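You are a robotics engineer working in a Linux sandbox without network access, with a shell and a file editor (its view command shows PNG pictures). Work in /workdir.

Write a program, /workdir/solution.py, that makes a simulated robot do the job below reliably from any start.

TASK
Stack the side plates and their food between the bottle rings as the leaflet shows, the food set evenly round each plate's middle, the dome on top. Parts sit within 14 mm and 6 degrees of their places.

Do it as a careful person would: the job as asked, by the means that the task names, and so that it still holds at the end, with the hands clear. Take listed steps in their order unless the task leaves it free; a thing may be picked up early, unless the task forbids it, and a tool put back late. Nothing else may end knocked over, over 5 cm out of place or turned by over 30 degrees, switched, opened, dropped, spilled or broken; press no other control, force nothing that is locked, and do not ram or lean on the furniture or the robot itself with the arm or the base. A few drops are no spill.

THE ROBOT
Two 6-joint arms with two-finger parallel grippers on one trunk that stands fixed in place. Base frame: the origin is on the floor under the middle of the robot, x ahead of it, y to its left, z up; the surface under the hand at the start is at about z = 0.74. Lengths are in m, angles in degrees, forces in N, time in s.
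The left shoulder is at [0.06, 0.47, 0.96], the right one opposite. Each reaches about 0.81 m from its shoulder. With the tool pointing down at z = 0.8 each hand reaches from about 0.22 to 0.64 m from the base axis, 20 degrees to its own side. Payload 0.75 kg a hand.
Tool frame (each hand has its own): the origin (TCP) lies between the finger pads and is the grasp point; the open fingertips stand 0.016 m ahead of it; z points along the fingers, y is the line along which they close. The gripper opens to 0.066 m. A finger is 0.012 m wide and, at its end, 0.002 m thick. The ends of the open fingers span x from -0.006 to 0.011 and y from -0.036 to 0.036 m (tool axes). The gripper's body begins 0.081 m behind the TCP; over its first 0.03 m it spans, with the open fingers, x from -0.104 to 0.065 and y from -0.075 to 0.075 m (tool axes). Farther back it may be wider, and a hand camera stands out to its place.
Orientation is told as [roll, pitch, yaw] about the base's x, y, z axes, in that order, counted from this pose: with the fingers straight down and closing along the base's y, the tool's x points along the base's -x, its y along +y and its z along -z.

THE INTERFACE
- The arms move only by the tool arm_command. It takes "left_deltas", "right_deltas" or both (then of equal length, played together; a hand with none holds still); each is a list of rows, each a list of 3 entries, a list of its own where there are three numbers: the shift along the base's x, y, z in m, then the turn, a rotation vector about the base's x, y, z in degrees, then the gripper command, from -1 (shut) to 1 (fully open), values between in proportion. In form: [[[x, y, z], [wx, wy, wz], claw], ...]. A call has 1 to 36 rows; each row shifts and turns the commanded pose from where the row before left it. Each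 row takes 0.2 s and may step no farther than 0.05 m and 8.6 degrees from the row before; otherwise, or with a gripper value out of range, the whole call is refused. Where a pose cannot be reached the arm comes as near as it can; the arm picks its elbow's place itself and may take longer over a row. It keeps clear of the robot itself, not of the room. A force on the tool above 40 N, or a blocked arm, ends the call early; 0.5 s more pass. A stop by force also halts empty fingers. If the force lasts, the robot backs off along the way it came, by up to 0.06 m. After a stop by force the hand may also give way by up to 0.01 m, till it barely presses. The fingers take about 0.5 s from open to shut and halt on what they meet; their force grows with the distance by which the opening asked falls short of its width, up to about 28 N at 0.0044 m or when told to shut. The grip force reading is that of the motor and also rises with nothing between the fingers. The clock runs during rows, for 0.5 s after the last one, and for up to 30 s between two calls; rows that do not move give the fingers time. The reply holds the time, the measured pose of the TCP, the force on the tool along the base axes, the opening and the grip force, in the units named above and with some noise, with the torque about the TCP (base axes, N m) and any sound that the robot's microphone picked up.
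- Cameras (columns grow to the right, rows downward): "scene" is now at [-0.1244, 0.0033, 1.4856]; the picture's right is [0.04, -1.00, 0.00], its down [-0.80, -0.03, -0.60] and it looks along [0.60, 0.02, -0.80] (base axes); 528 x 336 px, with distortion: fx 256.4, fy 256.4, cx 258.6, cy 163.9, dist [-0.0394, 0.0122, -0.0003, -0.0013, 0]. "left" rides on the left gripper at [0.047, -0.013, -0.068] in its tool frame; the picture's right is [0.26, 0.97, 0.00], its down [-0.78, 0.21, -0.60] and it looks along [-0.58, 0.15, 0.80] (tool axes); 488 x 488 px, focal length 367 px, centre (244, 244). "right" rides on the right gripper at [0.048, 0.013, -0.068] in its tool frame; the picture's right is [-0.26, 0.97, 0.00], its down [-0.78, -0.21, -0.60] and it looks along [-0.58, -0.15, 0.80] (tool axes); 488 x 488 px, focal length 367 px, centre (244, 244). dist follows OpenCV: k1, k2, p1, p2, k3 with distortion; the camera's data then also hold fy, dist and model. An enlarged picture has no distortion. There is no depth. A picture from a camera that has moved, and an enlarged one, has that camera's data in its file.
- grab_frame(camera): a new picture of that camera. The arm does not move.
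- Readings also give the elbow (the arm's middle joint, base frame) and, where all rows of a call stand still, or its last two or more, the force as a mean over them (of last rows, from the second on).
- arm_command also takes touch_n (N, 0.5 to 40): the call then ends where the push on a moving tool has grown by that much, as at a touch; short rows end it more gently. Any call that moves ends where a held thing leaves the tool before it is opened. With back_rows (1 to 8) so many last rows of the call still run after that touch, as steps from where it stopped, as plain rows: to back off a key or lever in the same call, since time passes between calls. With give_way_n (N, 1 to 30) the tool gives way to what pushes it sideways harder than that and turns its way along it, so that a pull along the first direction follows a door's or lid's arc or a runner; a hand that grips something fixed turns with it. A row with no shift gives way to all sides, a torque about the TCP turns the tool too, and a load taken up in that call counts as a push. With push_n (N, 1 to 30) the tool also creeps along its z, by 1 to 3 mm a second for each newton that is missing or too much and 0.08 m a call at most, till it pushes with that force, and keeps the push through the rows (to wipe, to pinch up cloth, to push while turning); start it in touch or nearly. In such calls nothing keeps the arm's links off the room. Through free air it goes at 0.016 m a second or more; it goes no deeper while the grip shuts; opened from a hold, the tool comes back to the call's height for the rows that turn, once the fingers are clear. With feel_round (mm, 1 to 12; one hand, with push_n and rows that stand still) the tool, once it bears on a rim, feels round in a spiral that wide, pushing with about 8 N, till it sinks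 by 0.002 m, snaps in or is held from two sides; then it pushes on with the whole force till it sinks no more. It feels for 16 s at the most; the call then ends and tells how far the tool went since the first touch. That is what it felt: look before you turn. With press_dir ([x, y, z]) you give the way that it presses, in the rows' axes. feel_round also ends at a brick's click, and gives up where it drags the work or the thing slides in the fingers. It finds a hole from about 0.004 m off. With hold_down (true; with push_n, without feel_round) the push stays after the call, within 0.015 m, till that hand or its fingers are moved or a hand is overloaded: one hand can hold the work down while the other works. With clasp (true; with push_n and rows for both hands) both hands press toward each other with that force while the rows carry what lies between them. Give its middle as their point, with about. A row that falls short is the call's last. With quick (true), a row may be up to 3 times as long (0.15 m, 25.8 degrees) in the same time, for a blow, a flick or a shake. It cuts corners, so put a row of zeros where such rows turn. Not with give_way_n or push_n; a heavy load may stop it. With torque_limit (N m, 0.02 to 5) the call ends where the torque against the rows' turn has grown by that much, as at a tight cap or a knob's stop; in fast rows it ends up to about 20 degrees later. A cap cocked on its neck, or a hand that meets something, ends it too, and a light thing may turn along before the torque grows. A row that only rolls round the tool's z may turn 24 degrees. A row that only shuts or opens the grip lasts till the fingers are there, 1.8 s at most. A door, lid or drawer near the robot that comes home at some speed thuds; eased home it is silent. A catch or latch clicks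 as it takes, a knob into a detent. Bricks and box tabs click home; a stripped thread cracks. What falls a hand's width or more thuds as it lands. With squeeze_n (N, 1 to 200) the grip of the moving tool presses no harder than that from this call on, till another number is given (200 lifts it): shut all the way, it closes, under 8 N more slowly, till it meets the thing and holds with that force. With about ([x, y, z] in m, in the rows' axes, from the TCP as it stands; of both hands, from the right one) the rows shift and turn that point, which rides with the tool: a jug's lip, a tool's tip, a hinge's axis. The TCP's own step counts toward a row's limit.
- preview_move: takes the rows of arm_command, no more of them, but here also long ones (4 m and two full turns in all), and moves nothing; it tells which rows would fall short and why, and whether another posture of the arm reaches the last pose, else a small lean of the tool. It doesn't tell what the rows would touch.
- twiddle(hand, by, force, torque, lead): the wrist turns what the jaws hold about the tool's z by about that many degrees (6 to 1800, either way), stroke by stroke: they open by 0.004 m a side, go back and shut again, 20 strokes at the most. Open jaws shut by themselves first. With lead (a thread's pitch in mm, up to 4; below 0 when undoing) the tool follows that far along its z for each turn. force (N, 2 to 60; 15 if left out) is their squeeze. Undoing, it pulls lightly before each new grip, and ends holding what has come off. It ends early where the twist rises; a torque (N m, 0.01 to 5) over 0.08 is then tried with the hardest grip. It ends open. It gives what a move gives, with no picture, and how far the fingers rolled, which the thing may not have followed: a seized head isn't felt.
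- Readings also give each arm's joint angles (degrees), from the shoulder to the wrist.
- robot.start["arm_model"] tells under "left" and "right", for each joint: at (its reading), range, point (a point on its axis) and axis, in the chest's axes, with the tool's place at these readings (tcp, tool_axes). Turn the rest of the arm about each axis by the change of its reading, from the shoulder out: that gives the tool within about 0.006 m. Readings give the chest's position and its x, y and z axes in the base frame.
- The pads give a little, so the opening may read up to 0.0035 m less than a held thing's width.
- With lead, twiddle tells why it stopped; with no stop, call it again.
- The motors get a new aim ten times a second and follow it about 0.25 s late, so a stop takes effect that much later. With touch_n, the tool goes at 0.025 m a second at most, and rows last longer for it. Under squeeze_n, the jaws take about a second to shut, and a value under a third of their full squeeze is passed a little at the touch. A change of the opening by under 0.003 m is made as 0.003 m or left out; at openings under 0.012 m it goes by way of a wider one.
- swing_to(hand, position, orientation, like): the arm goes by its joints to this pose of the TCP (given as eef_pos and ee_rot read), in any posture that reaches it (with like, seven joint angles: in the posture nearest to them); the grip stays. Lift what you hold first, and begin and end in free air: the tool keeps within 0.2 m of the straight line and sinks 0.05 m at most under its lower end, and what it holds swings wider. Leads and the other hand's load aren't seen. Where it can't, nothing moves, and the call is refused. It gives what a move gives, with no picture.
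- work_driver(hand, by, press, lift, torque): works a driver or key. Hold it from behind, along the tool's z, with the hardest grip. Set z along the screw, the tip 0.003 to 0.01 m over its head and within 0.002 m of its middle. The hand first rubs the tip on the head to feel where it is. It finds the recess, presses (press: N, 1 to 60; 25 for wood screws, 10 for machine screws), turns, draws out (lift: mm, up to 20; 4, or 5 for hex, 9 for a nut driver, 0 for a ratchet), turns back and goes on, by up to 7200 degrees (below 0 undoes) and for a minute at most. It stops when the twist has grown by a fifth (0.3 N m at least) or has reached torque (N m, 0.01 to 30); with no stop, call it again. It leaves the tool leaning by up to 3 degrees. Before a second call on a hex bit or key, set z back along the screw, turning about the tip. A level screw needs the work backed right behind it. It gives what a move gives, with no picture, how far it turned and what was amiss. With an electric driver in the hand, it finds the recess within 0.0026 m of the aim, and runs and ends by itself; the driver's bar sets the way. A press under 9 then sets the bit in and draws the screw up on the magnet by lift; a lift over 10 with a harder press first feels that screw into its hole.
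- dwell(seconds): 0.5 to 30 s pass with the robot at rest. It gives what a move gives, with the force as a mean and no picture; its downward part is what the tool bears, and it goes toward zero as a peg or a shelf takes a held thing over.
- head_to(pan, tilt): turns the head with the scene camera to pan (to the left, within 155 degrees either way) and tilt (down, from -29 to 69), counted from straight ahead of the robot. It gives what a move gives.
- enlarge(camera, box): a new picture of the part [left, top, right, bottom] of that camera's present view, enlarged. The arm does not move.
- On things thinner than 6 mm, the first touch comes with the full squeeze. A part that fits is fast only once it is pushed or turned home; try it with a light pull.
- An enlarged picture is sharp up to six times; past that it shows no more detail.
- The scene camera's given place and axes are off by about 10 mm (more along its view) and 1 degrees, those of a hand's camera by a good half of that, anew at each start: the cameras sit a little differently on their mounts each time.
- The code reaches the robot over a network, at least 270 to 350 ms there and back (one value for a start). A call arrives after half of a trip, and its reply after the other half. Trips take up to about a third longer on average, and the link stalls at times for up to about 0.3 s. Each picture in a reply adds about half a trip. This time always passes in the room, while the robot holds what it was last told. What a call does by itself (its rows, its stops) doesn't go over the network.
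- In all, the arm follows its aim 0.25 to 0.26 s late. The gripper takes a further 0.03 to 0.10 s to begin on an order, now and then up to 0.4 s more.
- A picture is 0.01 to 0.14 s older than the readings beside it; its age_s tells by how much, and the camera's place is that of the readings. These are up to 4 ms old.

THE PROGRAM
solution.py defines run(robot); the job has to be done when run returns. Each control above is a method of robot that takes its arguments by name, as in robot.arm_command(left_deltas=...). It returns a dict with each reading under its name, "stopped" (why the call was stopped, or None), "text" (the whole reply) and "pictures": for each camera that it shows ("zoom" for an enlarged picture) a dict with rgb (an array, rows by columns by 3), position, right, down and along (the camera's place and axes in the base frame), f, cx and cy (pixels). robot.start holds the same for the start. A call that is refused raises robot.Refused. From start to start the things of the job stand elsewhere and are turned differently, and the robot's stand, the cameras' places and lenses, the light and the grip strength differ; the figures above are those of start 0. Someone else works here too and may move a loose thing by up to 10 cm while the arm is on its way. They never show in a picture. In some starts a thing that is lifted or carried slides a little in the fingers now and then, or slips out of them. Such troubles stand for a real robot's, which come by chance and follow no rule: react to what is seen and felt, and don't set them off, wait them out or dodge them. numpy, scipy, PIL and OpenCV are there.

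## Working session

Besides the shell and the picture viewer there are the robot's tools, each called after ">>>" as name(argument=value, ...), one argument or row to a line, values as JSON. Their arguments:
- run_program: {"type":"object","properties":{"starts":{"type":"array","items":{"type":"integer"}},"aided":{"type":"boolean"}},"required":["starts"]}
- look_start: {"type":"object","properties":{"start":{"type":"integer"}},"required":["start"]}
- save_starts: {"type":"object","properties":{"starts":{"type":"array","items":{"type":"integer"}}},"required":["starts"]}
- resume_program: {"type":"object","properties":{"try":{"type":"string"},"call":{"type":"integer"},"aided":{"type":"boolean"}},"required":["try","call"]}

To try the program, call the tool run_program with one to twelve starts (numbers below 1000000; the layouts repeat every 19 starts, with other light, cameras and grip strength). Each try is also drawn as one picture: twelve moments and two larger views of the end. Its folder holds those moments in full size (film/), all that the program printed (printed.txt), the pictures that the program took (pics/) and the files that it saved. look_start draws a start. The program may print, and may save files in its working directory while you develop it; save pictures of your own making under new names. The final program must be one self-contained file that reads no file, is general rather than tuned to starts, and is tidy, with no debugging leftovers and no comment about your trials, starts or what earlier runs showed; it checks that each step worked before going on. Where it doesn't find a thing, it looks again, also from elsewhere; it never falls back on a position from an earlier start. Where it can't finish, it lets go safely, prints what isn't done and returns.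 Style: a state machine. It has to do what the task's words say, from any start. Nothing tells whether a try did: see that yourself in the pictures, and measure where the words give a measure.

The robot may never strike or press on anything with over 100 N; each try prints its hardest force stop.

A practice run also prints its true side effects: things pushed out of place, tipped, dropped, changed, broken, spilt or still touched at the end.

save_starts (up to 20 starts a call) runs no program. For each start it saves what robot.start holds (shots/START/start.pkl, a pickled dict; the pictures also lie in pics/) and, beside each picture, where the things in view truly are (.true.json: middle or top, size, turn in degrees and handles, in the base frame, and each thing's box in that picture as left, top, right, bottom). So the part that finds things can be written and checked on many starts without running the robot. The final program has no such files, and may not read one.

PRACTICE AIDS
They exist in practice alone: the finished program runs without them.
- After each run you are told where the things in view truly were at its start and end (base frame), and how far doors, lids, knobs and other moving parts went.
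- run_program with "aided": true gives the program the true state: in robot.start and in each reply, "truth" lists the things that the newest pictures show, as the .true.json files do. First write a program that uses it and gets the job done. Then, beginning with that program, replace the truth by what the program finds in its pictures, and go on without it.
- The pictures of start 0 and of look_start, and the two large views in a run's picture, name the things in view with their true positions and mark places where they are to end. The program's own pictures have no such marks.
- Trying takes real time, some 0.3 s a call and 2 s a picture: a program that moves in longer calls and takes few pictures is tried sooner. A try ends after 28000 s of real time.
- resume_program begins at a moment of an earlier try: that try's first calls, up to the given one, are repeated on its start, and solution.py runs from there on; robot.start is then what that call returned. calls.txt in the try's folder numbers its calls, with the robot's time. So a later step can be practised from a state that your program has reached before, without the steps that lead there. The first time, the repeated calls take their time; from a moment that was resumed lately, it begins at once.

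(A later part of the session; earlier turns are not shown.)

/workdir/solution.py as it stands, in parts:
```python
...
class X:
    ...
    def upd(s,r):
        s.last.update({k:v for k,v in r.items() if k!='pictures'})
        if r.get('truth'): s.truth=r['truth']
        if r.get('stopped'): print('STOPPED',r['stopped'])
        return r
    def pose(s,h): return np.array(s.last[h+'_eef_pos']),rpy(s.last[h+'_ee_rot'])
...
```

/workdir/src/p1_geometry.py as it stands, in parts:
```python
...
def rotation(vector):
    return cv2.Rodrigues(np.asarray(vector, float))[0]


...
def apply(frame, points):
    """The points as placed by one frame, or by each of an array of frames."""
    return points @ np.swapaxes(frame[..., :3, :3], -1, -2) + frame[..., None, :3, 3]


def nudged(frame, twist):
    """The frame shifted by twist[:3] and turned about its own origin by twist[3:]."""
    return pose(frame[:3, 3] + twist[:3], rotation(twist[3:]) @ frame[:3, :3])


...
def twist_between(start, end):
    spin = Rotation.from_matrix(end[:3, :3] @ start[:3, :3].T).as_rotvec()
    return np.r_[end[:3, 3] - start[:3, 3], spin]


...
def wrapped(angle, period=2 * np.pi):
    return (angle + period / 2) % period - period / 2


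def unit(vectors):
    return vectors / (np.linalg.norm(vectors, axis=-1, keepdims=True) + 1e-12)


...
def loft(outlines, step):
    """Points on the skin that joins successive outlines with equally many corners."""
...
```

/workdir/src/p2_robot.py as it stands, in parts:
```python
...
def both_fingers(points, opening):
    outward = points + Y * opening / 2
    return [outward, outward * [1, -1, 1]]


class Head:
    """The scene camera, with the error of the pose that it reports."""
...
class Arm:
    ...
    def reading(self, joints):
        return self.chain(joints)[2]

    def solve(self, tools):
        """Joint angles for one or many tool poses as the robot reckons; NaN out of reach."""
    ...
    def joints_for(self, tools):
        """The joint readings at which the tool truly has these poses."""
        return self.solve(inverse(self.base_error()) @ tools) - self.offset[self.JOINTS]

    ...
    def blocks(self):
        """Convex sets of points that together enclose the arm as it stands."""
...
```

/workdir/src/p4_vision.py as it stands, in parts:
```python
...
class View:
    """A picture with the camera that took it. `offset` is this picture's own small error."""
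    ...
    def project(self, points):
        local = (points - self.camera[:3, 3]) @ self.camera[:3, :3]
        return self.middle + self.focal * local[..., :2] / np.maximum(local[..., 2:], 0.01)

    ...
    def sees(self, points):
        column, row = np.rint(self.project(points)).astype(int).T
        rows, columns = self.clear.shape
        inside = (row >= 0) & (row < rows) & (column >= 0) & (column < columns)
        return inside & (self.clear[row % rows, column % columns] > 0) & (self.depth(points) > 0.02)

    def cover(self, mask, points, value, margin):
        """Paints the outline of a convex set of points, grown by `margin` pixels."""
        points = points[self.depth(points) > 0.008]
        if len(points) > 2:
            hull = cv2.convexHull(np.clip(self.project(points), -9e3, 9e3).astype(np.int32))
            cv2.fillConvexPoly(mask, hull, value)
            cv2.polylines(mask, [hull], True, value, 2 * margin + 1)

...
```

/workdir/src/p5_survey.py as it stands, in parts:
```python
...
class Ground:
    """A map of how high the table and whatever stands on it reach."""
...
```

View /workdir/v/o1.png

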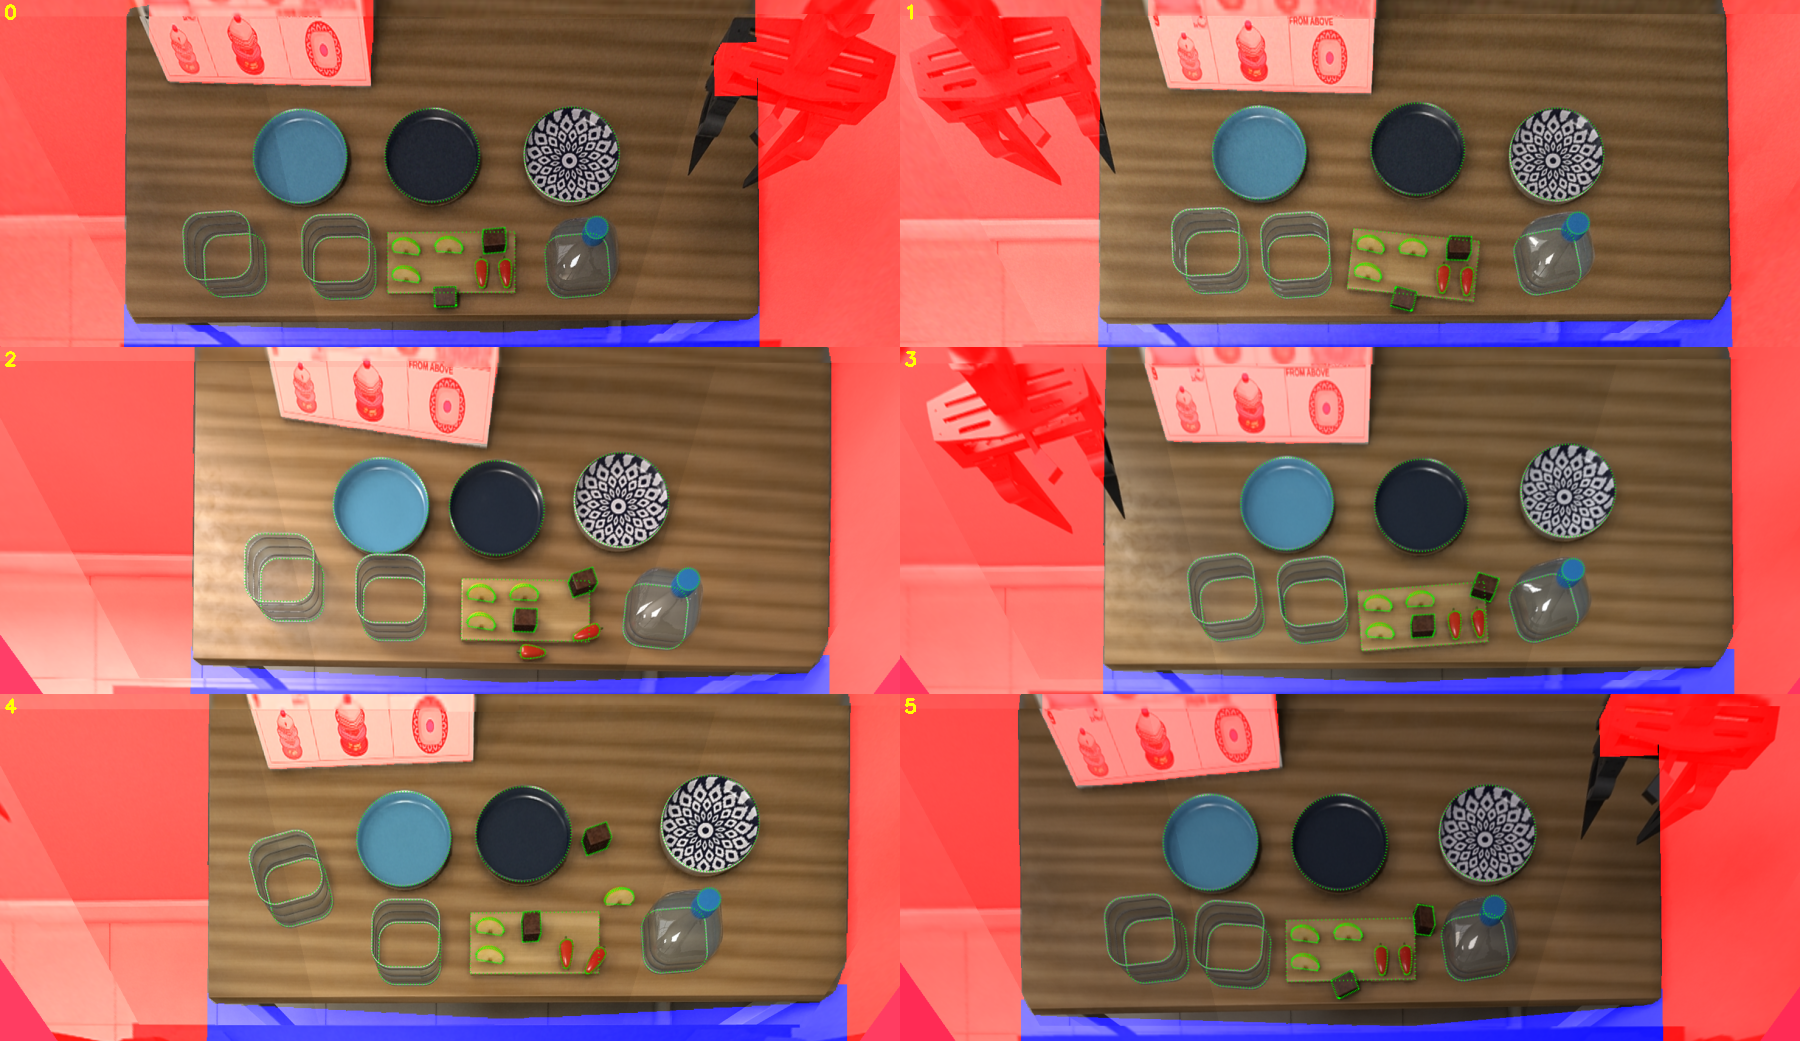

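```bash
cd /workdir; cat > src/p6_body.py <<'E'


# ---------------------------------------------------------------- moving and looking

class Mishap(Exception):
    """A step did not go as planned; the message says how."""


ROWS_PER_CALL = 36
BRISK, STEADY, SLOW = 0.028, 0.018, 0.008
PLAY_REVERSAL = 0.3 * DEG
HAND_SKIN = np.vstack([loft(block + [block[0] * [0.9, 0.02, 1]][:0], 10 * MM) for block in GRIPPER_BODY]
                      + [loft([block[0], block[0] * [1, 0.02, 1]], 10 * MM) for block in GRIPPER_BODY])
FINGER_SKIN = np.vstack([loft(FINGERTIP, 3 * MM), loft(FINGER_ROOT, 7 * MM)])


def tool_skin(opening):
    return np.vstack([HAND_SKIN] + both_fingers(FINGER_SKIN, opening))


def raised(tools, height):
    tools = tools.copy()
    tools[..., 2, 3] += height
    return tools


def backed(tool, length):
    return tool @ pose(-length * Z)


def within_limits(joints):
    return ((joints > JOINT_LOW - 3 * DEG) & (joints < JOINT_HIGH + 3 * DEG)).all(-1)


def line(start, end):
    twist = twist_between(start, end)
    return np.array([nudged(start, share * twist) for share in np.linspace(0, 1, 9)])


def in_reach(arm, tools):
    """The tool poses, drawn toward the shoulder as far as the arm needs to reach them."""
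    wrist = tools[:, :3, 3] - WRIST_TO_TCP * tools[:, :3, 2] - arm.shoulder
    most = np.sqrt(np.maximum(0.599 ** 2 - wrist[:, 2] ** 2, 0.01))
    excess = np.maximum(np.linalg.norm(wrist[:, :2], axis=1) - most, 0)
    tools = tools.copy()
    tools[:, :2, 3] -= unit(wrist[:, :2]) * excess[:, None]
    return tools


def swing(arm, goal, bulge):
    """Tool poses from here to the goal, round the shoulder, tipping the tool no more than needed."""
    start, share = arm.tool, np.linspace(0, 1, 41)
    change = arm.joints_for(goal) - arm.joints
    spin = change[0] - change[5]
    whole = goal[:3, :3] @ start[:3, :3].T
    spin += wrapped(np.arctan2(whole[1, 0] - whole[0, 1], whole[0, 0] + whole[1, 1]) - spin)
    tip = Rotation.from_matrix(rotation(-spin * Z) @ whole).as_rotvec()
    wrists = np.array([backed(tool, WRIST_TO_TCP)[:3, 3] - arm.shoulder for tool in (start, goal)])
    radius, bearing, height = (np.interp(share, [0, 1], ends) for ends in (
        np.hypot(wrists[:, 0], wrists[:, 1]), np.arctan2(wrists[:, 1], wrists[:, 0]), wrists[:, 2]))
    radius += bulge * np.sin(np.pi * share)
    wrists = arm.shoulder + np.c_[radius * np.cos(bearing), radius * np.sin(bearing), height]
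    return np.array([backed(pose(wrist, rotation(s * spin * Z) @ rotation(s * tip) @ start[:3, :3]),
                            -WRIST_TO_TCP) for wrist, s in zip(wrists, share)])


def route(arm, goal, ground, skin, margins=(24 * MM, 12 * MM, 4 * MM)):
    """A low path to the goal on which these points of the tool's frame clear the ground."""
    for margin in margins:
        options = []
        for bulge in (0, -0.06, 0.06, -0.13):
            level = swing(arm, goal, bulge)
            run = np.r_[0, np.cumsum(np.linalg.norm(np.diff(level[:, :3, 3], axis=0), axis=1) + 2 * MM)]
            tools, lift = in_reach(arm, level), np.zeros(len(level))
            for _ in range(3):
                need = lift + max(margin, 15 * MM) - ground.gap(apply(tools, skin), margin)
                lift = np.maximum(lift, (need - 0.8 * np.abs(run[:, None] - run)).max(1))
                tools = in_reach(arm, raised(level, np.minimum(lift, 0.3)))
            path = np.vstack([line(arm.tool, tools[0]), tools, line(tools[-1], goal)])
            joints = arm.joints_for(path)
            if (lift.max() < 0.3 and within_limits(joints[9:]).all()
                    and np.abs(np.diff(joints, axis=0)).max() < 30 * DEG):
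                options.append((lift.mean() + 0.2 * abs(bulge), path))
        if options:
            return min(options, key=lambda option: option[0])[1]
    raise Mishap(f'the {arm.name} hand has no clear path')


class Body:
    """The robot's controls, in terms of true poses."""

    def __init__(self, robot):
        self.robot = robot
        self.head = Head()
        self.arms = [Arm('left', 1), Arm('right', -1)]
        self.overview = None
        self.read(robot.start)
        for arm in self.arms:
            arm.aim = arm.reading(arm.joints)
            arm.mount = View(robot.start['pictures'][arm.name], arm, arm.joints).told

    def read(self, reply):
        for arm in self.arms:
            if arm.name + '_eef_pos' in reply:
                axes = Rotation.from_euler('xyz', reply[arm.name + '_ee_rot'], degrees=True)
                joints = arm.solve(pose(reply[arm.name + '_eef_pos'], axes.as_matrix() @ DOWN))
                rounded = np.delete(reply[arm.name + '_joint angles'], 2) * DEG
                rounded[[0, 3, 5]] *= -arm.side
                arm.joints = joints if np.abs(joints - rounded).max() < 0.5 * DEG else rounded
                arm.opening = reply[arm.name + '_width']
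        return reply

    def send(self, arm, aims, **options):
        """Commands these poses row by row, and then a row of rest."""
        rows = []
        for aim in aims:
            twist = twist_between(arm.aim, aim)
            count = 1 + int(max(np.linalg.norm(twist[:3]) / 0.045, np.linalg.norm(twist[3:]) / (8 * DEG)))
            rows += [[(twist[:3] / count).tolist(), (twist[3:] / count / DEG).tolist(), arm.claw]] * count
            arm.aim = aim
        rows.append([[0, 0, 0], [0, 0, 0], arm.claw])
        for part in np.array_split(np.arange(len(rows)), -(-len(rows) // ROWS_PER_CALL)):
            deltas = {arm.name + '_deltas': [rows[index] for index in part]}
            reply = self.read(self.robot.arm_command(**deltas, **options))
            if reply['stopped']:
                arm.aim, arm.play = arm.reading(arm.joints + arm.sag), np.zeros(6)
                raise Mishap(reply['stopped'])

    def follow(self, arm, tools, pace, free=True):
        """Moves through true tool poses, making up for the joints' play and sag.

        `pace` is the longest step of a row. The sag is learnt anew from moves that end `free`.
        """
        path = np.vstack([arm.joints, arm.joints_for(tools)[1:]])
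        if not np.isfinite(path).all():
            raise Mishap(f'a pose is out of the {arm.name} hand\'s reach')
        steps = np.maximum(np.linalg.norm(np.diff(tools[:, :3, 3], axis=0), axis=1) / pace,
                           np.abs(np.diff(path, axis=0)).max(1) / (4 * pace))
        run = np.r_[0, np.cumsum(steps + 1e-6)]
        share = np.linspace(0, 1, int(1.5 * run[-1]) + 2)
        path = np.column_stack([np.interp(share ** 2 * (3 - 2 * share) * run[-1], run, joint)
                                for joint in path.T])
        commands = []
        for before, joints in zip(path[:-1], path[1:]):
            arm.play = np.clip(arm.play + 2 * (joints - before) / PLAY_REVERSAL, -1, 1)
            commands.append(joints + arm.sag + arm.play * JOINT_PLAY)
        self.send(arm, [arm.reading(joints) for joints in commands])
        if free:
            arm.sag = np.clip(arm.sag + path[-1] - arm.joints, -4 * DEG, 4 * DEG)

    def slide(self, arm, goal, pace=SLOW, free=True):
        self.follow(arm, line(arm.tool, goal), pace, free)

    def settle(self, arm, goal, tolerance=1.2 * MM):
        """Closes in on a pose in free air; gives the distance that is left."""
        for attempt in range(6):
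            error = twist_between(arm.tool, goal)
            left = max(np.linalg.norm(error[:3]), 0.1 * np.linalg.norm(error[3:]))
            if left < tolerance * (1 + attempt / 5) or attempt == 5:
                return left
            self.slide(arm, goal)

    def grip(self, arm, opening, **options):
        arm.claw = float(np.clip(2 * opening / FULL_OPENING - 1, -1, 1))
        self.send(arm, [arm.aim], **options)

    def hide_arms(self, view, margin):
        for arm in self.arms:
            for block in arm.blocks()[4:8] if arm is view.rig else arm.blocks():
                view.cover(view.clear, block, 0, margin)
        return view

    def hand_view(self, arm, margin=3):
        picture = self.read(self.robot.grab_frame(camera=arm.name))['pictures'][arm.name]
        return self.hide_arms(View(picture, arm, arm.joints), margin)

    def enlarged(self, box):
        reply = self.read(self.robot.enlarge(camera='scene', box=[int(edge) for edge in box]))
        return reply['pictures']['zoom']

    def face_table(self, pan, tilt_down):
        """Turns the head, and takes a picture of all that it sees."""
        self.read(self.robot.head_to(pan=pan, tilt=tilt_down))
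        rows, columns = self.robot.start['pictures']['scene']['rgb'].shape[:2]
        self.overview = self.enlarged([0, 0, columns, rows])

    def scene_picture(self, points):
        """An enlarged picture of the scene camera round these points."""
        whole = View(self.overview, self.head)
        size = np.array(whole.clear.shape[::-1])
        pixels = whole.project(points)
        low, high = pixels.min(0).clip(0, size), pixels.max(0).clip(0, size)
        half = min(0.5, max(1 / 12, ((high - low + 16) / size).max() / 2)) * size
        middle = np.clip((low + high) / 2, half, size - half)
        return self.enlarged(np.r_[middle - half, middle + half])

    def scene_view(self, points):
        return self.hide_arms(View(self.scene_picture(points), self.head), 3)
E
python3 - <<'E'
s=open('/workdir/src/p6_body.py').read()
a=s.index('HAND_SKIN ='); b=s.index('FINGER_SKIN =')
s=s[:a]+'''HAND_SKIN = np.vstack([loft([block[0] * [1, 0.02, 1]] + block, 10 * MM) for block in GRIPPER_BODY])
'''+s[b:]
open('/workdir/src/p6_body.py','w').write(s)
E
cat > e6.py <<'E'
import pickle
np.set_printoptions(precision=2,suppress=True,linewidth=170)
def run(robot):
    b=Body(robot); rng=np.random.default_rng(1); flat=Ground(np.full(MAP_SHAPE,TABLE_Z+.1,np.float32))
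    U=np.r_[[MM]*3,[DEG]*3]; R={}
    def rep(tag,arm,goal):
        e=twist_between(goal,arm.tool)/U; R.setdefault(tag,[]).append(e); print(tag,e,(arm.joints-arm.joints_for(goal))/DEG,arm.sag/DEG,arm.play)
    for arm in b.arms: b.follow(arm,route(arm,pose([.29,.36*arm.side,1.16],DOWN),flat,tool_skin(.066)),BRISK)
    b.face_table(0,48); print({k:v for k,v in b.overview.items() if k!='rgb'},b.overview['rgb'].shape); print(robot.start['pictures']['scene']['f'])
    print(robot.grab_frame(camera='right').keys())
    arm=b.arms[1]
    for k in range(8):
        r=rng.uniform(.38,.56); a=rng.uniform(0,50)*DEG
        g=pose(arm.shoulder+[r*np.cos(a),r*np.sin(a),-.02],rotation(Z*rng.uniform(-100,120)*DEG)@rotation(np.r_[rng.uniform(-12,12,2),0]*DEG)@DOWN)
        b.follow(arm,route(arm,g,flat,tool_skin(.066)),BRISK); rep('go',arm,g)
        for i in range(3): b.slide(arm,g); rep(f'fix{i}',arm,g)
        g=raised(g,-.03); b.slide(arm,g); rep('down',arm,g)
        for i in range(2): b.slide(arm,g); rep(f'dfix{i}',arm,g)
        g=raised(g,-.005); b.slide(arm,g); rep('last',arm,g)
        b.slide(arm,raised(g,.04)); rep('up',arm,raised(g,.04))
    for k,v in R.items(): print('RMS',k,np.sqrt(np.mean(np.square(v),0)))
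E
cat src/p[1-6]*.py e6.py > solution.py
```

```text
(no output)
```

>>> run_program(
  starts=[0,11],
  aided=true,
)

```text
start 0: the program ran to its end; ended at 143 s after 77 calls; force stops 0; side effects: none; picture: runs/009_start0/film.png
truly, at the start (base frame, m): navy side plate middle [0.574, -0.143, 0.75], turned -88.0 degrees; pale blue side plate middle [0.58, 0.109, 0.75], turned -91.0 degrees; patterned side plate middle [0.69, -0.382, 0.75], turned -89.0 degrees; bottle ring middle [0.46, 0.328, 0.77], turned -84.0 degrees; bottle ring middle [0.372, 0.134, 0.77], turned -93.0 degrees; bottle dome middle [0.447, -0.439, 0.792], turned 107.0 degrees; apple piece middle [0.407, -0.063, 0.764], turned -94.0 degrees; apple piece middle [0.351, -0.065, 0.764], turned -94.0 degrees; apple piece middle [0.412, -0.148, 0.764], turned -88.0 degrees; brownie middle [0.299, -0.131, 0.758], turned 86.0 degrees; brownie middle [0.433, -0.294, 0.76], turned -157.0 degrees; mini pepper middle [0.354, -0.215, 0.761], turned 5.0 degrees; mini pepper middle [0.311, -0.295, 0.752], turned 112.0 degrees; snack board middle [0.381, -0.154, 0.745], turned -88.0 degrees
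truly, at the end (base frame, m): navy side plate middle [0.574, -0.143, 0.75], turned -88.0 degrees; pale blue side plate middle [0.58, 0.109, 0.75], turned -91.0 degrees; patterned side plate middle [0.69, -0.382, 0.75], turned -89.0 degrees; bottle ring middle [0.46, 0.328, 0.77], turned -84.0 degrees; bottle ring middle [0.372, 0.134, 0.77], turned -93.0 degrees; bottle dome middle [0.47, -0.517, 0.792], turned 107.0 degrees; apple piece middle [0.407, -0.063, 0.764], turned -94.0 degrees; apple piece middle [0.351, -0.065, 0.764], turned -94.0 degrees; apple piece middle [0.412, -0.148, 0.764], turned -88.0 degrees; brownie middle [0.299, -0.131, 0.758], turned 86.0 degrees; brownie middle [0.433, -0.294, 0.76], turned -157.0 degrees; mini pepper middle [0.354, -0.215, 0.761], turned 5.0 degrees; mini pepper middle [0.311, -0.295, 0.752], turned 112.0 degrees; snack board middle [0.381, -0.154, 0.745], turned -88.0 degrees
0.   -0.38  0.36  0.11 -0.59 -0.36] [ 0.36 -0.51  0.02 -1.13 -0.61  0.95] [-0.22  1.    1.    0.52 -1.   -1.  ]
dfix0 [-0.68 -0.03 -0.7   0.15  0.23 -0.04] [-0.06  0.06  0.06  0.16  0.1  -0.06] [ 0.43 -0.57 -0.04 -1.29 -0.71  1.01] [-0.2   1.   -1.   -0.21  1.    1.  ]
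dfix1 [ 0.62 -1.83  1.   -0.43  0.17 -0.31] [-0.06  0.17 -0.49 -0.4   0.49  0.39] [ 0.49 -0.74  0.45 -0.88 -1.2   0.62] [ 0.24  0.6  -1.   -1.    0.32  1.  ]
last [-0.88  0.97 -1.8   0.39 -0.09  0.16] [-0.03 -0.12  0.58  0.37 -0.55 -0.34] [ 0.52 -0.61 -0.13 -1.26 -0.65  0.96] [ 0.65  1.    1.    1.   -1.   -1.  ]
up [ 0.72 -0.43 -1.1  -0.09  0.05 -0.42] [-0.04  0.21 -0.13 -0.05 -0.05  0.39] [ 0.55 -0.82 -0.   -1.21 -0.6   0.57] [ 0.83 -1.   -1.   -1.    1.    1.  ]
go [ 1.11  0.67  0.4  -0.08 -0.12  0.3 ] [ 0.08  0.16 -0.33 -0.04  0.06 -0.21] [ 0.47 -0.98  0.33 -1.16 -0.67  0.78] [-1.  1. -1. -1. -1.  1.]
fix0 [-0.59  0.37 -4.   -0.16  0.16 -0.1 ] [ 0.11  0.13  0.52 -0.2  -0.49  0.23] [ 0.36 -1.11 -0.19 -0.96 -0.17  0.55] [-1.   -0.05  1.   -0.71 -1.    1.  ]
fix1 [ 0.21 -0.63  2.8   0.15  0.15 -0.15] [-0.12  0.06 -0.66  0.14  0.75  0.03] [ 0.48 -1.17  0.47 -1.11 -0.92  0.52] [-1.   -0.93 -1.    0.64  1.   -0.55]
fix2 [ 0.51 -0.63 -0.5   0.03 -0.51  0.2 ] [-0.1  -0.25  0.59  0.09 -0.84 -0.34] [ 0.57 -0.92 -0.11 -1.2  -0.08  0.86] [-0.2  -1.    1.   -0.32 -1.   -0.76]
down [-1.29  0.17  1.3  -0.05 -0.22  0.4 ] [ 0.02 -0.49  0.62  0.02 -0.34 -0.41] [ 0.56 -0.44 -0.73 -1.22  0.26  1.26] [ 0.43  1.    1.   -0.51 -1.    0.36]
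dfix0 [-1.29  0.07 -0.4  -0.15  0.48 -0.58] [ 0.11  0.07 -0.11 -0.29  0.5   0.78] [ 0.45 -0.51 -0.62 -0.93 -0.24  0.48] [ 0.33  1.   -1.   -0.65  1.    1.  ]
dfix1 [ 1.01  1.77 -0.1   0.26 -0.23  0.35] [ 0.07  0.07 -0.07  0.33 -0.23 -0.37] [ 0.38 -0.58 -0.55 -1.26 -0.01  0.85] [-0.37  0.52 -0.28  1.   -1.   -1.  ]
last [ 0.01 -0.73  1.1  -0.32  0.01 -0.04] [ 0.05 -0.05 -0.14 -0.37  0.2   0.18] [ 0.34 -0.54 -0.41 -0.89 -0.22  0.67] [-0.86  1.    1.   -1.   -1.    1.  ]
up [-0.29 -0.93 -2.8   0.15  0.15 -0.05] [-0.16  0.13  0.3   0.18 -0.28 -0.15] [ 0.49 -0.67 -0.71 -1.07  0.06  0.82] [-1.  -1.  -1.   0.9  1.   1. ]
RMS go [1.3  1.33 2.71 1.22 0.53 0.42]
RMS fix0 [1.22 0.99 1.76 0.13 0.22 0.22]
RMS fix1 [0.46 1.15 1.43 0.13 0.15 0.15]
RMS fix2 [0.72 0.74 0.79 0.13 0.33 0.14]
RMS down [0.89 1.28 2.09 0.09 0.38 0.24]
RMS dfix0 [1.38 0.45 1.14 0.1  0.28 0.22]
RMS dfix1 [1.23 1.29 1.95 0.26 0.2  0.35]
RMS last [0.91 0.9  1.74 0.27 0.23 0.15]
RMS up [0.96 1.12 2.51 0.24 0.21 0.21]

start 11: the program ran to its end; ended at 137 s after 77 calls; force stops 0; side effects: none; picture: runs/009_start11/film.png
truly, at the start (base frame, m): navy side plate middle [0.551, -0.148, 0.75], turned -92.0 degrees; pale blue side plate middle [0.532, 0.102, 0.75], turned -78.0 degrees; patterned side plate middle [0.581, -0.468, 0.75], turned -84.0 degrees; bottle ring middle [0.326, 0.228, 0.77], turned -88.0 degrees; bottle ring middle [0.322, 0.011, 0.77], turned -95.0 degrees; bottle dome middle [0.337, -0.56, 0.792], turned -48.0 degrees; apple piece middle [0.363, -0.116, 0.764], turned -96.0 degrees; apple piece middle [0.307, -0.116, 0.764], turned -96.0 degrees; apple piece middle [0.365, -0.201, 0.764], turned -90.0 degrees; brownie middle [0.288, -0.194, 0.763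], turned 56.0 degrees; brownie middle [0.365, -0.291, 0.763], turned -85.0 degrees; mini pepper middle [0.568, -0.304, 0.751], turned 11.0 degrees; mini pepper middle [0.294, -0.277, 0.761], turned 87.0 degrees; snack board middle [0.333, -0.205, 0.745], turned -90.0 degrees
truly, at the end (base frame, m): navy side plate middle [0.551, -0.148, 0.75], turned -92.0 degrees; pale blue side plate middle [0.532, 0.102, 0.75], turned -78.0 degrees; patterned side plate middle [0.581, -0.468, 0.75], turned -84.0 degrees; bottle ring middle [0.326, 0.228, 0.77], turned -88.0 degrees; bottle ring middle [0.322, 0.011, 0.77], turned -95.0 degrees; bottle dome middle [0.337, -0.56, 0.792], turned -48.0 degrees; apple piece middle [0.363, -0.116, 0.764], turned -96.0 degrees; apple piece middle [0.307, -0.116, 0.764], turned -96.0 degrees; apple piece middle [0.365, -0.201, 0.764], turned -90.0 degrees; brownie middle [0.288, -0.194, 0.763], turned 56.0 degrees; brownie middle [0.365, -0.291, 0.763], turned -85.0 degrees; mini pepper middle [0.568, -0.304, 0.751], turned 11.0 degrees; mini pepper middle [0.294, -0.277, 0.761], turned 87.0 degrees; snack board middle [0.333, -0.205, 0.745], turned -90.0 degrees
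16] [ 0.08  0.02  0.37  0.3  -0.19 -0.17] [ 0.16 -0.44 -0.66 -0.96  0.27  0.34] [-0.13  1.    1.    1.   -1.   -1.  ]
dfix0 [-0.78 -1.43 -0.4  -0.26  0.43  0.27] [-0.06  0.17 -0.19 -0.27  0.48 -0.23] [ 0.22 -0.61 -0.46 -0.7  -0.21  0.57] [-0.66  0.86 -1.   -0.97  0.26  0.16]
dfix1 [ 1.72  0.17 -0.3   0.15 -0.27 -0.42] [-0.06  0.14 -0.2   0.17 -0.25  0.3 ] [ 0.29 -0.76 -0.26 -0.86  0.03  0.27] [-0.28 -0.3   0.3   0.82 -1.    1.  ]
last [-1.28 -0.33 -0.1   0.07  0.17  0.17] [-0.05 -0.13  0.25  0.05  0.05 -0.23] [ 0.34 -0.63 -0.52 -0.92 -0.02  0.5 ] [ 0.15  0.64  1.   -0.24 -1.   -1.  ]
up [-0.08 -0.73  0.4  -0.15  0.13 -0.12] [-0.03  0.05 -0.16 -0.14  0.24  0.13] [ 0.37 -0.68 -0.35 -0.78 -0.26  0.37] [ 0.49 -1.   -1.   -0.99  1.    1.  ]
go [-0.09  0.77 -1.2   0.06 -0.6   0.3 ] [ 0.05 -0.42  1.03  0.12 -1.2  -0.32] [ 0.32 -0.26 -1.38 -0.9   0.94  0.69] [-1.  1. -1. -1. -1.  1.]
fix0 [-0.89 -0.13 -0.8   0.04  0.53 -0.15] [-0.02  0.23 -0.3   0.02  0.6   0.15] [ 0.34 -0.49 -1.09 -0.92  0.35  0.54] [-1.  1. -1. -1.  1.  1.]
fix1 [ 1.31 -0.43 -0.3   0.02 -0.1  -0.08] [-0.05  0.23 -0.33  0.01 -0.    0.03] [ 0.39 -0.72 -0.76 -0.93  0.35  0.51] [-0.86 -0.51  0.98 -1.   -1.    0.03]
fix2 [ 0.51 -0.33  0.7   0.07 -0.29 -0.08] [-0.06 -0.13  0.13  0.07 -0.29  0.01] [ 0.45 -0.59 -0.88 -0.99  0.63  0.5 ] [-0.52 -1.    1.   -1.   -0.99 -0.18]
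down [-0.09 -1.23  0.6  -0.26  0.14  0.18] [-0.05  0.05 -0.22 -0.23  0.32 -0.17] [ 0.5  -0.64 -0.66 -0.76  0.31  0.68] [-0.14  1.    1.   -1.   -1.   -1.  ]
dfix0 [-0.19  0.17  0.4   0.05  0.12  0.14] [-0.01  0.03 -0.14  0.09  0.24 -0.16] [ 0.52 -0.67 -0.52 -0.84  0.07  0.84] [ 0.21  0.69  1.    0.55 -1.    0.16]
dfix1 [ 0.61  0.67 -0.3   0.01 -0.1  -0.38] [ 0.1   0.07 -0.06 -0.08 -0.13  0.5 ] [ 0.42 -0.74 -0.46 -0.76  0.2   0.34] [ 0.29  0.49  1.   -0.01 -1.    1.  ]
last [-0.19  0.57 -0.3  -0.05 -0.22  0.3 ] [ 0.06 -0.17  0.38 -0.01 -0.42 -0.25] [ 0.36 -0.57 -0.84 -0.76  0.62  0.59] [-0.35  1.    1.    0.6  -1.   -1.  ]
up [-1.79  0.47 -1.2   0.06  0.44 -0.05] [ 0.03 -0.04  0.24  0.06  0.23  0.08] [ 0.32 -0.54 -1.08 -0.82  0.39  0.51] [-0.79 -1.   -1.    0.08  1.    1.  ]
RMS go [0.91 2.   3.12 1.13 0.44 0.42]
RMS fix0 [1.19 0.7  0.94 0.19 0.33 0.19]
RMS fix1 [0.96 1.12 1.91 0.2  0.18 0.23]
RMS fix2 [1.21 1.57 1.31 0.21 0.27 0.18]
RMS down [0.73 0.99 1.44 0.23 0.19 0.28]
RMS dfix0 [1.14 1.6  1.39 0.25 0.41 0.22]
RMS dfix1 [0.9  1.67 1.67 0.2  0.28 0.28]
RMS last [0.91 0.99 1.48 0.16 0.26 0.21]
RMS up [0.76 1.03 1.35 0.22 0.3  0.26]
```

```bash
cd /workdir; cat > e6.py <<'E'
np.set_printoptions(precision=2,suppress=True,linewidth=170)
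def run(robot):
    global JOINT_PLAY,PLAY_REVERSAL
    b=Body(robot); flat=Ground(np.full(MAP_SHAPE,TABLE_Z+.1,np.float32))
    U=np.r_[[MM]*3,[DEG]*3]; R={}
    def rep(tag,arm,goal):
        e=twist_between(goal,arm.tool)/U; R.setdefault(tag,[]).append(np.r_[e,(arm.joints-arm.joints_for(goal))/DEG])
    for arm in b.arms: b.follow(arm,route(arm,pose([.29,.36*arm.side,1.16],DOWN),flat,tool_skin(.066)),BRISK)
    arm=b.arms[1]
    for play,rev in(([.25,.65,.25,.05,.05,.25],.3),([.2,.6,.15,0,0,.15],.3),([.3,.7,.4,.1,.1,.3],.8)):
      JOINT_PLAY=np.array(play)*DEG; PLAY_REVERSAL=rev*DEG; rng=np.random.default_rng(1); R={}
      for k in range(10):
        r=rng.uniform(.38,.56); a=rng.uniform(0,50)*DEG
        g=pose(arm.shoulder+[r*np.cos(a),r*np.sin(a),-.02],rotation(Z*rng.uniform(-100,120)*DEG)@rotation(np.r_[rng.uniform(-12,12,2),0]*DEG)@DOWN)
        b.follow(arm,route(arm,g,flat,tool_skin(.066)),BRISK)
        for i in range(3): b.slide(arm,g); rep(f'fix{min(i,1)}',arm,g)
        g=raised(g,-.03); b.slide(arm,g); rep('down',arm,g)
        for i in range(2): b.slide(arm,g); rep(f'dfix',arm,g)
        g=raised(g,-.005); b.slide(arm,g); rep('last',arm,g)
      for k,v in R.items(): print(k,np.sqrt(np.mean(np.square(v),0)),np.mean(v,0)[2].round(1))
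E
cat src/p[1-6]*.py e6.py > solution.py; head -4 runs/009_start0/printed.txt | cut -c1-900
```

```text
{'position': array([-0.12, -0.  ,  1.49]), 'right': array([-0., -1.,  0.]), 'down': array([-0.74,  0.  , -0.67]), 'along': array([ 0.67, -0.  , -0.74]), 'f': 246.6, 'cx': 257.2, 'cy': 163.1, 'age_s': 0.052} (335, 528, 3)
256.4
dict_keys(['stopped', 'text', 'taken', 'truth', 'pictures'])
go [-2.62 -1.92 -6.3  -1.77 -0.71  0.61] [ 0.81  0.35  0.84 -1.83 -0.1   0.77] [-0.54 -0.49  0.03  1.4  -0.55 -0.75] [ 1.  1. -1. -1. -1.  1.]
```

>>> run_program(
  starts=[0,11],
  aided=true,
)

```text
start 0: the program ran to its end; ended at 432 s after 244 calls; force stops 0; side effects: none; picture: runs/010_start0/film.png
truly, at the start (base frame, m): navy side plate middle [0.574, -0.143, 0.75], turned -88.0 degrees; pale blue side plate middle [0.58, 0.109, 0.75], turned -91.0 degrees; patterned side plate middle [0.69, -0.382, 0.75], turned -89.0 degrees; bottle ring middle [0.46, 0.328, 0.77], turned -84.0 degrees; bottle ring middle [0.372, 0.134, 0.77], turned -93.0 degrees; bottle dome middle [0.447, -0.439, 0.792], turned 107.0 degrees; apple piece middle [0.407, -0.063, 0.764], turned -94.0 degrees; apple piece middle [0.351, -0.065, 0.764], turned -94.0 degrees; apple piece middle [0.412, -0.148, 0.764], turned -88.0 degrees; brownie middle [0.299, -0.131, 0.758], turned 86.0 degrees; brownie middle [0.433, -0.294, 0.76], turned -157.0 degrees; mini pepper middle [0.354, -0.215, 0.761], turned 5.0 degrees; mini pepper middle [0.311, -0.295, 0.752], turned 112.0 degrees; snack board middle [0.381, -0.154, 0.745], turned -88.0 degrees
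truly, at the end (base frame, m): navy side plate middle [0.574, -0.143, 0.75], turned -88.0 degrees; pale blue side plate middle [0.58, 0.109, 0.75], turned -91.0 degrees; patterned side plate middle [0.69, -0.382, 0.75], turned -89.0 degrees; bottle ring middle [0.46, 0.328, 0.77], turned -84.0 degrees; bottle ring middle [0.372, 0.134, 0.77], turned -93.0 degrees; bottle dome middle [0.447, -0.439, 0.792], turned 107.0 degrees; apple piece middle [0.407, -0.063, 0.764], turned -94.0 degrees; apple piece middle [0.351, -0.065, 0.764], turned -94.0 degrees; apple piece middle [0.412, -0.148, 0.764], turned -88.0 degrees; brownie middle [0.299, -0.131, 0.758], turned 86.0 degrees; brownie middle [0.433, -0.294, 0.76], turned -157.0 degrees; mini pepper middle [0.354, -0.215, 0.761], turned 5.0 degrees; mini pepper middle [0.311, -0.295, 0.752], turned 112.0 degrees; snack board middle [0.381, -0.154, 0.745], turned -88.0 degrees
fix0 [0.61 1.42 1.23 0.21 0.22 0.18 0.19 0.15 0.33 0.24 0.23 0.38] 0.4
fix1 [0.82 0.79 0.87 0.21 0.23 0.2  0.11 0.18 0.24 0.17 0.27 0.23] 0.2
down [0.86 1.13 1.85 0.18 0.28 0.19 0.1  0.3  0.43 0.12 0.36 0.18] 0.9
dfix [1.03 0.95 1.83 0.2  0.32 0.15 0.11 0.16 0.31 0.1  0.36 0.17] -0.7
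last [0.99 0.89 1.81 0.23 0.31 0.17 0.08 0.18 0.25 0.07 0.31 0.13] 1.3
fix0 [0.34 1.3  1.53 0.09 0.32 0.13 0.19 0.25 0.33 0.24 0.23 0.31] -0.3
fix1 [1.08 0.61 0.97 0.16 0.29 0.19 0.08 0.17 0.31 0.15 0.25 0.23] 0.5
down [1.16 0.8  2.68 0.21 0.36 0.27 0.09 0.45 0.39 0.14 0.28 0.25] 2.2
dfix [1.09 0.94 1.94 0.23 0.32 0.16 0.08 0.16 0.25 0.12 0.27 0.16] -1.5
last [1.13 1.25 2.42 0.23 0.28 0.14 0.09 0.15 0.4  0.09 0.31 0.11] 1.0
fix0 [0.83 1.27 0.75 0.14 0.17 0.19 0.18 0.17 0.37 0.17 0.33 0.25] 0.1
fix1 [1.07 1.18 2.04 0.17 0.24 0.27 0.16 0.2  0.32 0.15 0.27 0.27] 0.1
down [1.26 1.3  3.18 0.28 0.37 0.35 0.16 0.47 0.47 0.16 0.32 0.38] -0.1
dfix [0.85 1.23 1.99 0.19 0.21 0.28 0.16 0.2  0.25 0.15 0.24 0.24] -0.6
last [1.04 1.43 2.09 0.36 0.3  0.22 0.15 0.19 0.25 0.17 0.39 0.15] 0.8

start 11: the program ran to its end; ended at 417 s after 244 calls; force stops 0; side effects: none; picture: runs/010_start11/film.png
truly, at the start (base frame, m): navy side plate middle [0.551, -0.148, 0.75], turned -92.0 degrees; pale blue side plate middle [0.532, 0.102, 0.75], turned -78.0 degrees; patterned side plate middle [0.581, -0.468, 0.75], turned -84.0 degrees; bottle ring middle [0.326, 0.228, 0.77], turned -88.0 degrees; bottle ring middle [0.322, 0.011, 0.77], turned -95.0 degrees; bottle dome middle [0.337, -0.56, 0.792], turned -48.0 degrees; apple piece middle [0.363, -0.116, 0.764], turned -96.0 degrees; apple piece middle [0.307, -0.116, 0.764], turned -96.0 degrees; apple piece middle [0.365, -0.201, 0.764], turned -90.0 degrees; brownie middle [0.288, -0.194, 0.763], turned 56.0 degrees; brownie middle [0.365, -0.291, 0.763], turned -85.0 degrees; mini pepper middle [0.568, -0.304, 0.751], turned 11.0 degrees; mini pepper middle [0.294, -0.277, 0.761], turned 87.0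 degrees; snack board middle [0.333, -0.205, 0.745], turned -90.0 degrees
truly, at the end (base frame, m): navy side plate middle [0.551, -0.148, 0.75], turned -92.0 degrees; pale blue side plate middle [0.532, 0.102, 0.75], turned -78.0 degrees; patterned side plate middle [0.581, -0.468, 0.75], turned -84.0 degrees; bottle ring middle [0.326, 0.228, 0.77], turned -88.0 degrees; bottle ring middle [0.322, 0.011, 0.77], turned -95.0 degrees; bottle dome middle [0.337, -0.56, 0.792], turned -48.0 degrees; apple piece middle [0.363, -0.116, 0.764], turned -96.0 degrees; apple piece middle [0.307, -0.116, 0.764], turned -96.0 degrees; apple piece middle [0.365, -0.201, 0.764], turned -90.0 degrees; brownie middle [0.288, -0.194, 0.763], turned 56.0 degrees; brownie middle [0.365, -0.291, 0.763], turned -85.0 degrees; mini pepper middle [0.568, -0.304, 0.751], turned 11.0 degrees; mini pepper middle [0.294, -0.277, 0.761], turned 87.0 degrees; snack board middle [0.333, -0.205, 0.745], turned -90.0 degrees
fix0 [0.61 1.5  1.   0.15 0.15 0.17 0.14 0.21 0.43 0.13 0.31 0.16] -0.0
fix1 [0.87 0.88 1.03 0.17 0.25 0.13 0.12 0.1  0.18 0.17 0.23 0.16] 0.1
down [0.96 1.49 2.22 0.26 0.29 0.23 0.11 0.26 0.32 0.19 0.24 0.16] 1.7
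dfix [1.03 1.02 1.65 0.19 0.31 0.21 0.1  0.17 0.33 0.12 0.35 0.17] -1.3
last [1.33 0.65 1.71 0.15 0.29 0.17 0.08 0.13 0.26 0.12 0.28 0.18] 1.4
fix0 [0.51 1.11 1.18 0.22 0.21 0.16 0.19 0.15 0.19 0.27 0.21 0.28] -0.3
fix1 [0.95 1.08 1.25 0.18 0.29 0.18 0.1  0.17 0.2  0.14 0.23 0.17] 0.3
down [1.22 1.11 2.82 0.22 0.35 0.22 0.1  0.22 0.4  0.21 0.22 0.28] 2.3
dfix [0.94 0.75 1.59 0.12 0.26 0.16 0.1  0.12 0.19 0.13 0.21 0.13] -1.3
last [0.86 0.87 1.8  0.17 0.24 0.13 0.09 0.14 0.28 0.13 0.26 0.14] 1.2
fix0 [1.31 1.42 2.39 0.16 0.32 0.36 0.19 0.32 0.27 0.15 0.24 0.34] -0.7
fix1 [1.16 1.14 1.91 0.2  0.34 0.28 0.14 0.29 0.34 0.17 0.34 0.27] -0.4
down [1.38 1.   2.46 0.17 0.42 0.2  0.11 0.51 0.67 0.14 0.44 0.21] 1.5
dfix [1.18 1.02 1.93 0.18 0.31 0.27 0.11 0.22 0.28 0.15 0.3  0.26] -1.5
last [1.03 1.03 1.51 0.14 0.29 0.13 0.1  0.11 0.2  0.16 0.28 0.17] 1.1
```

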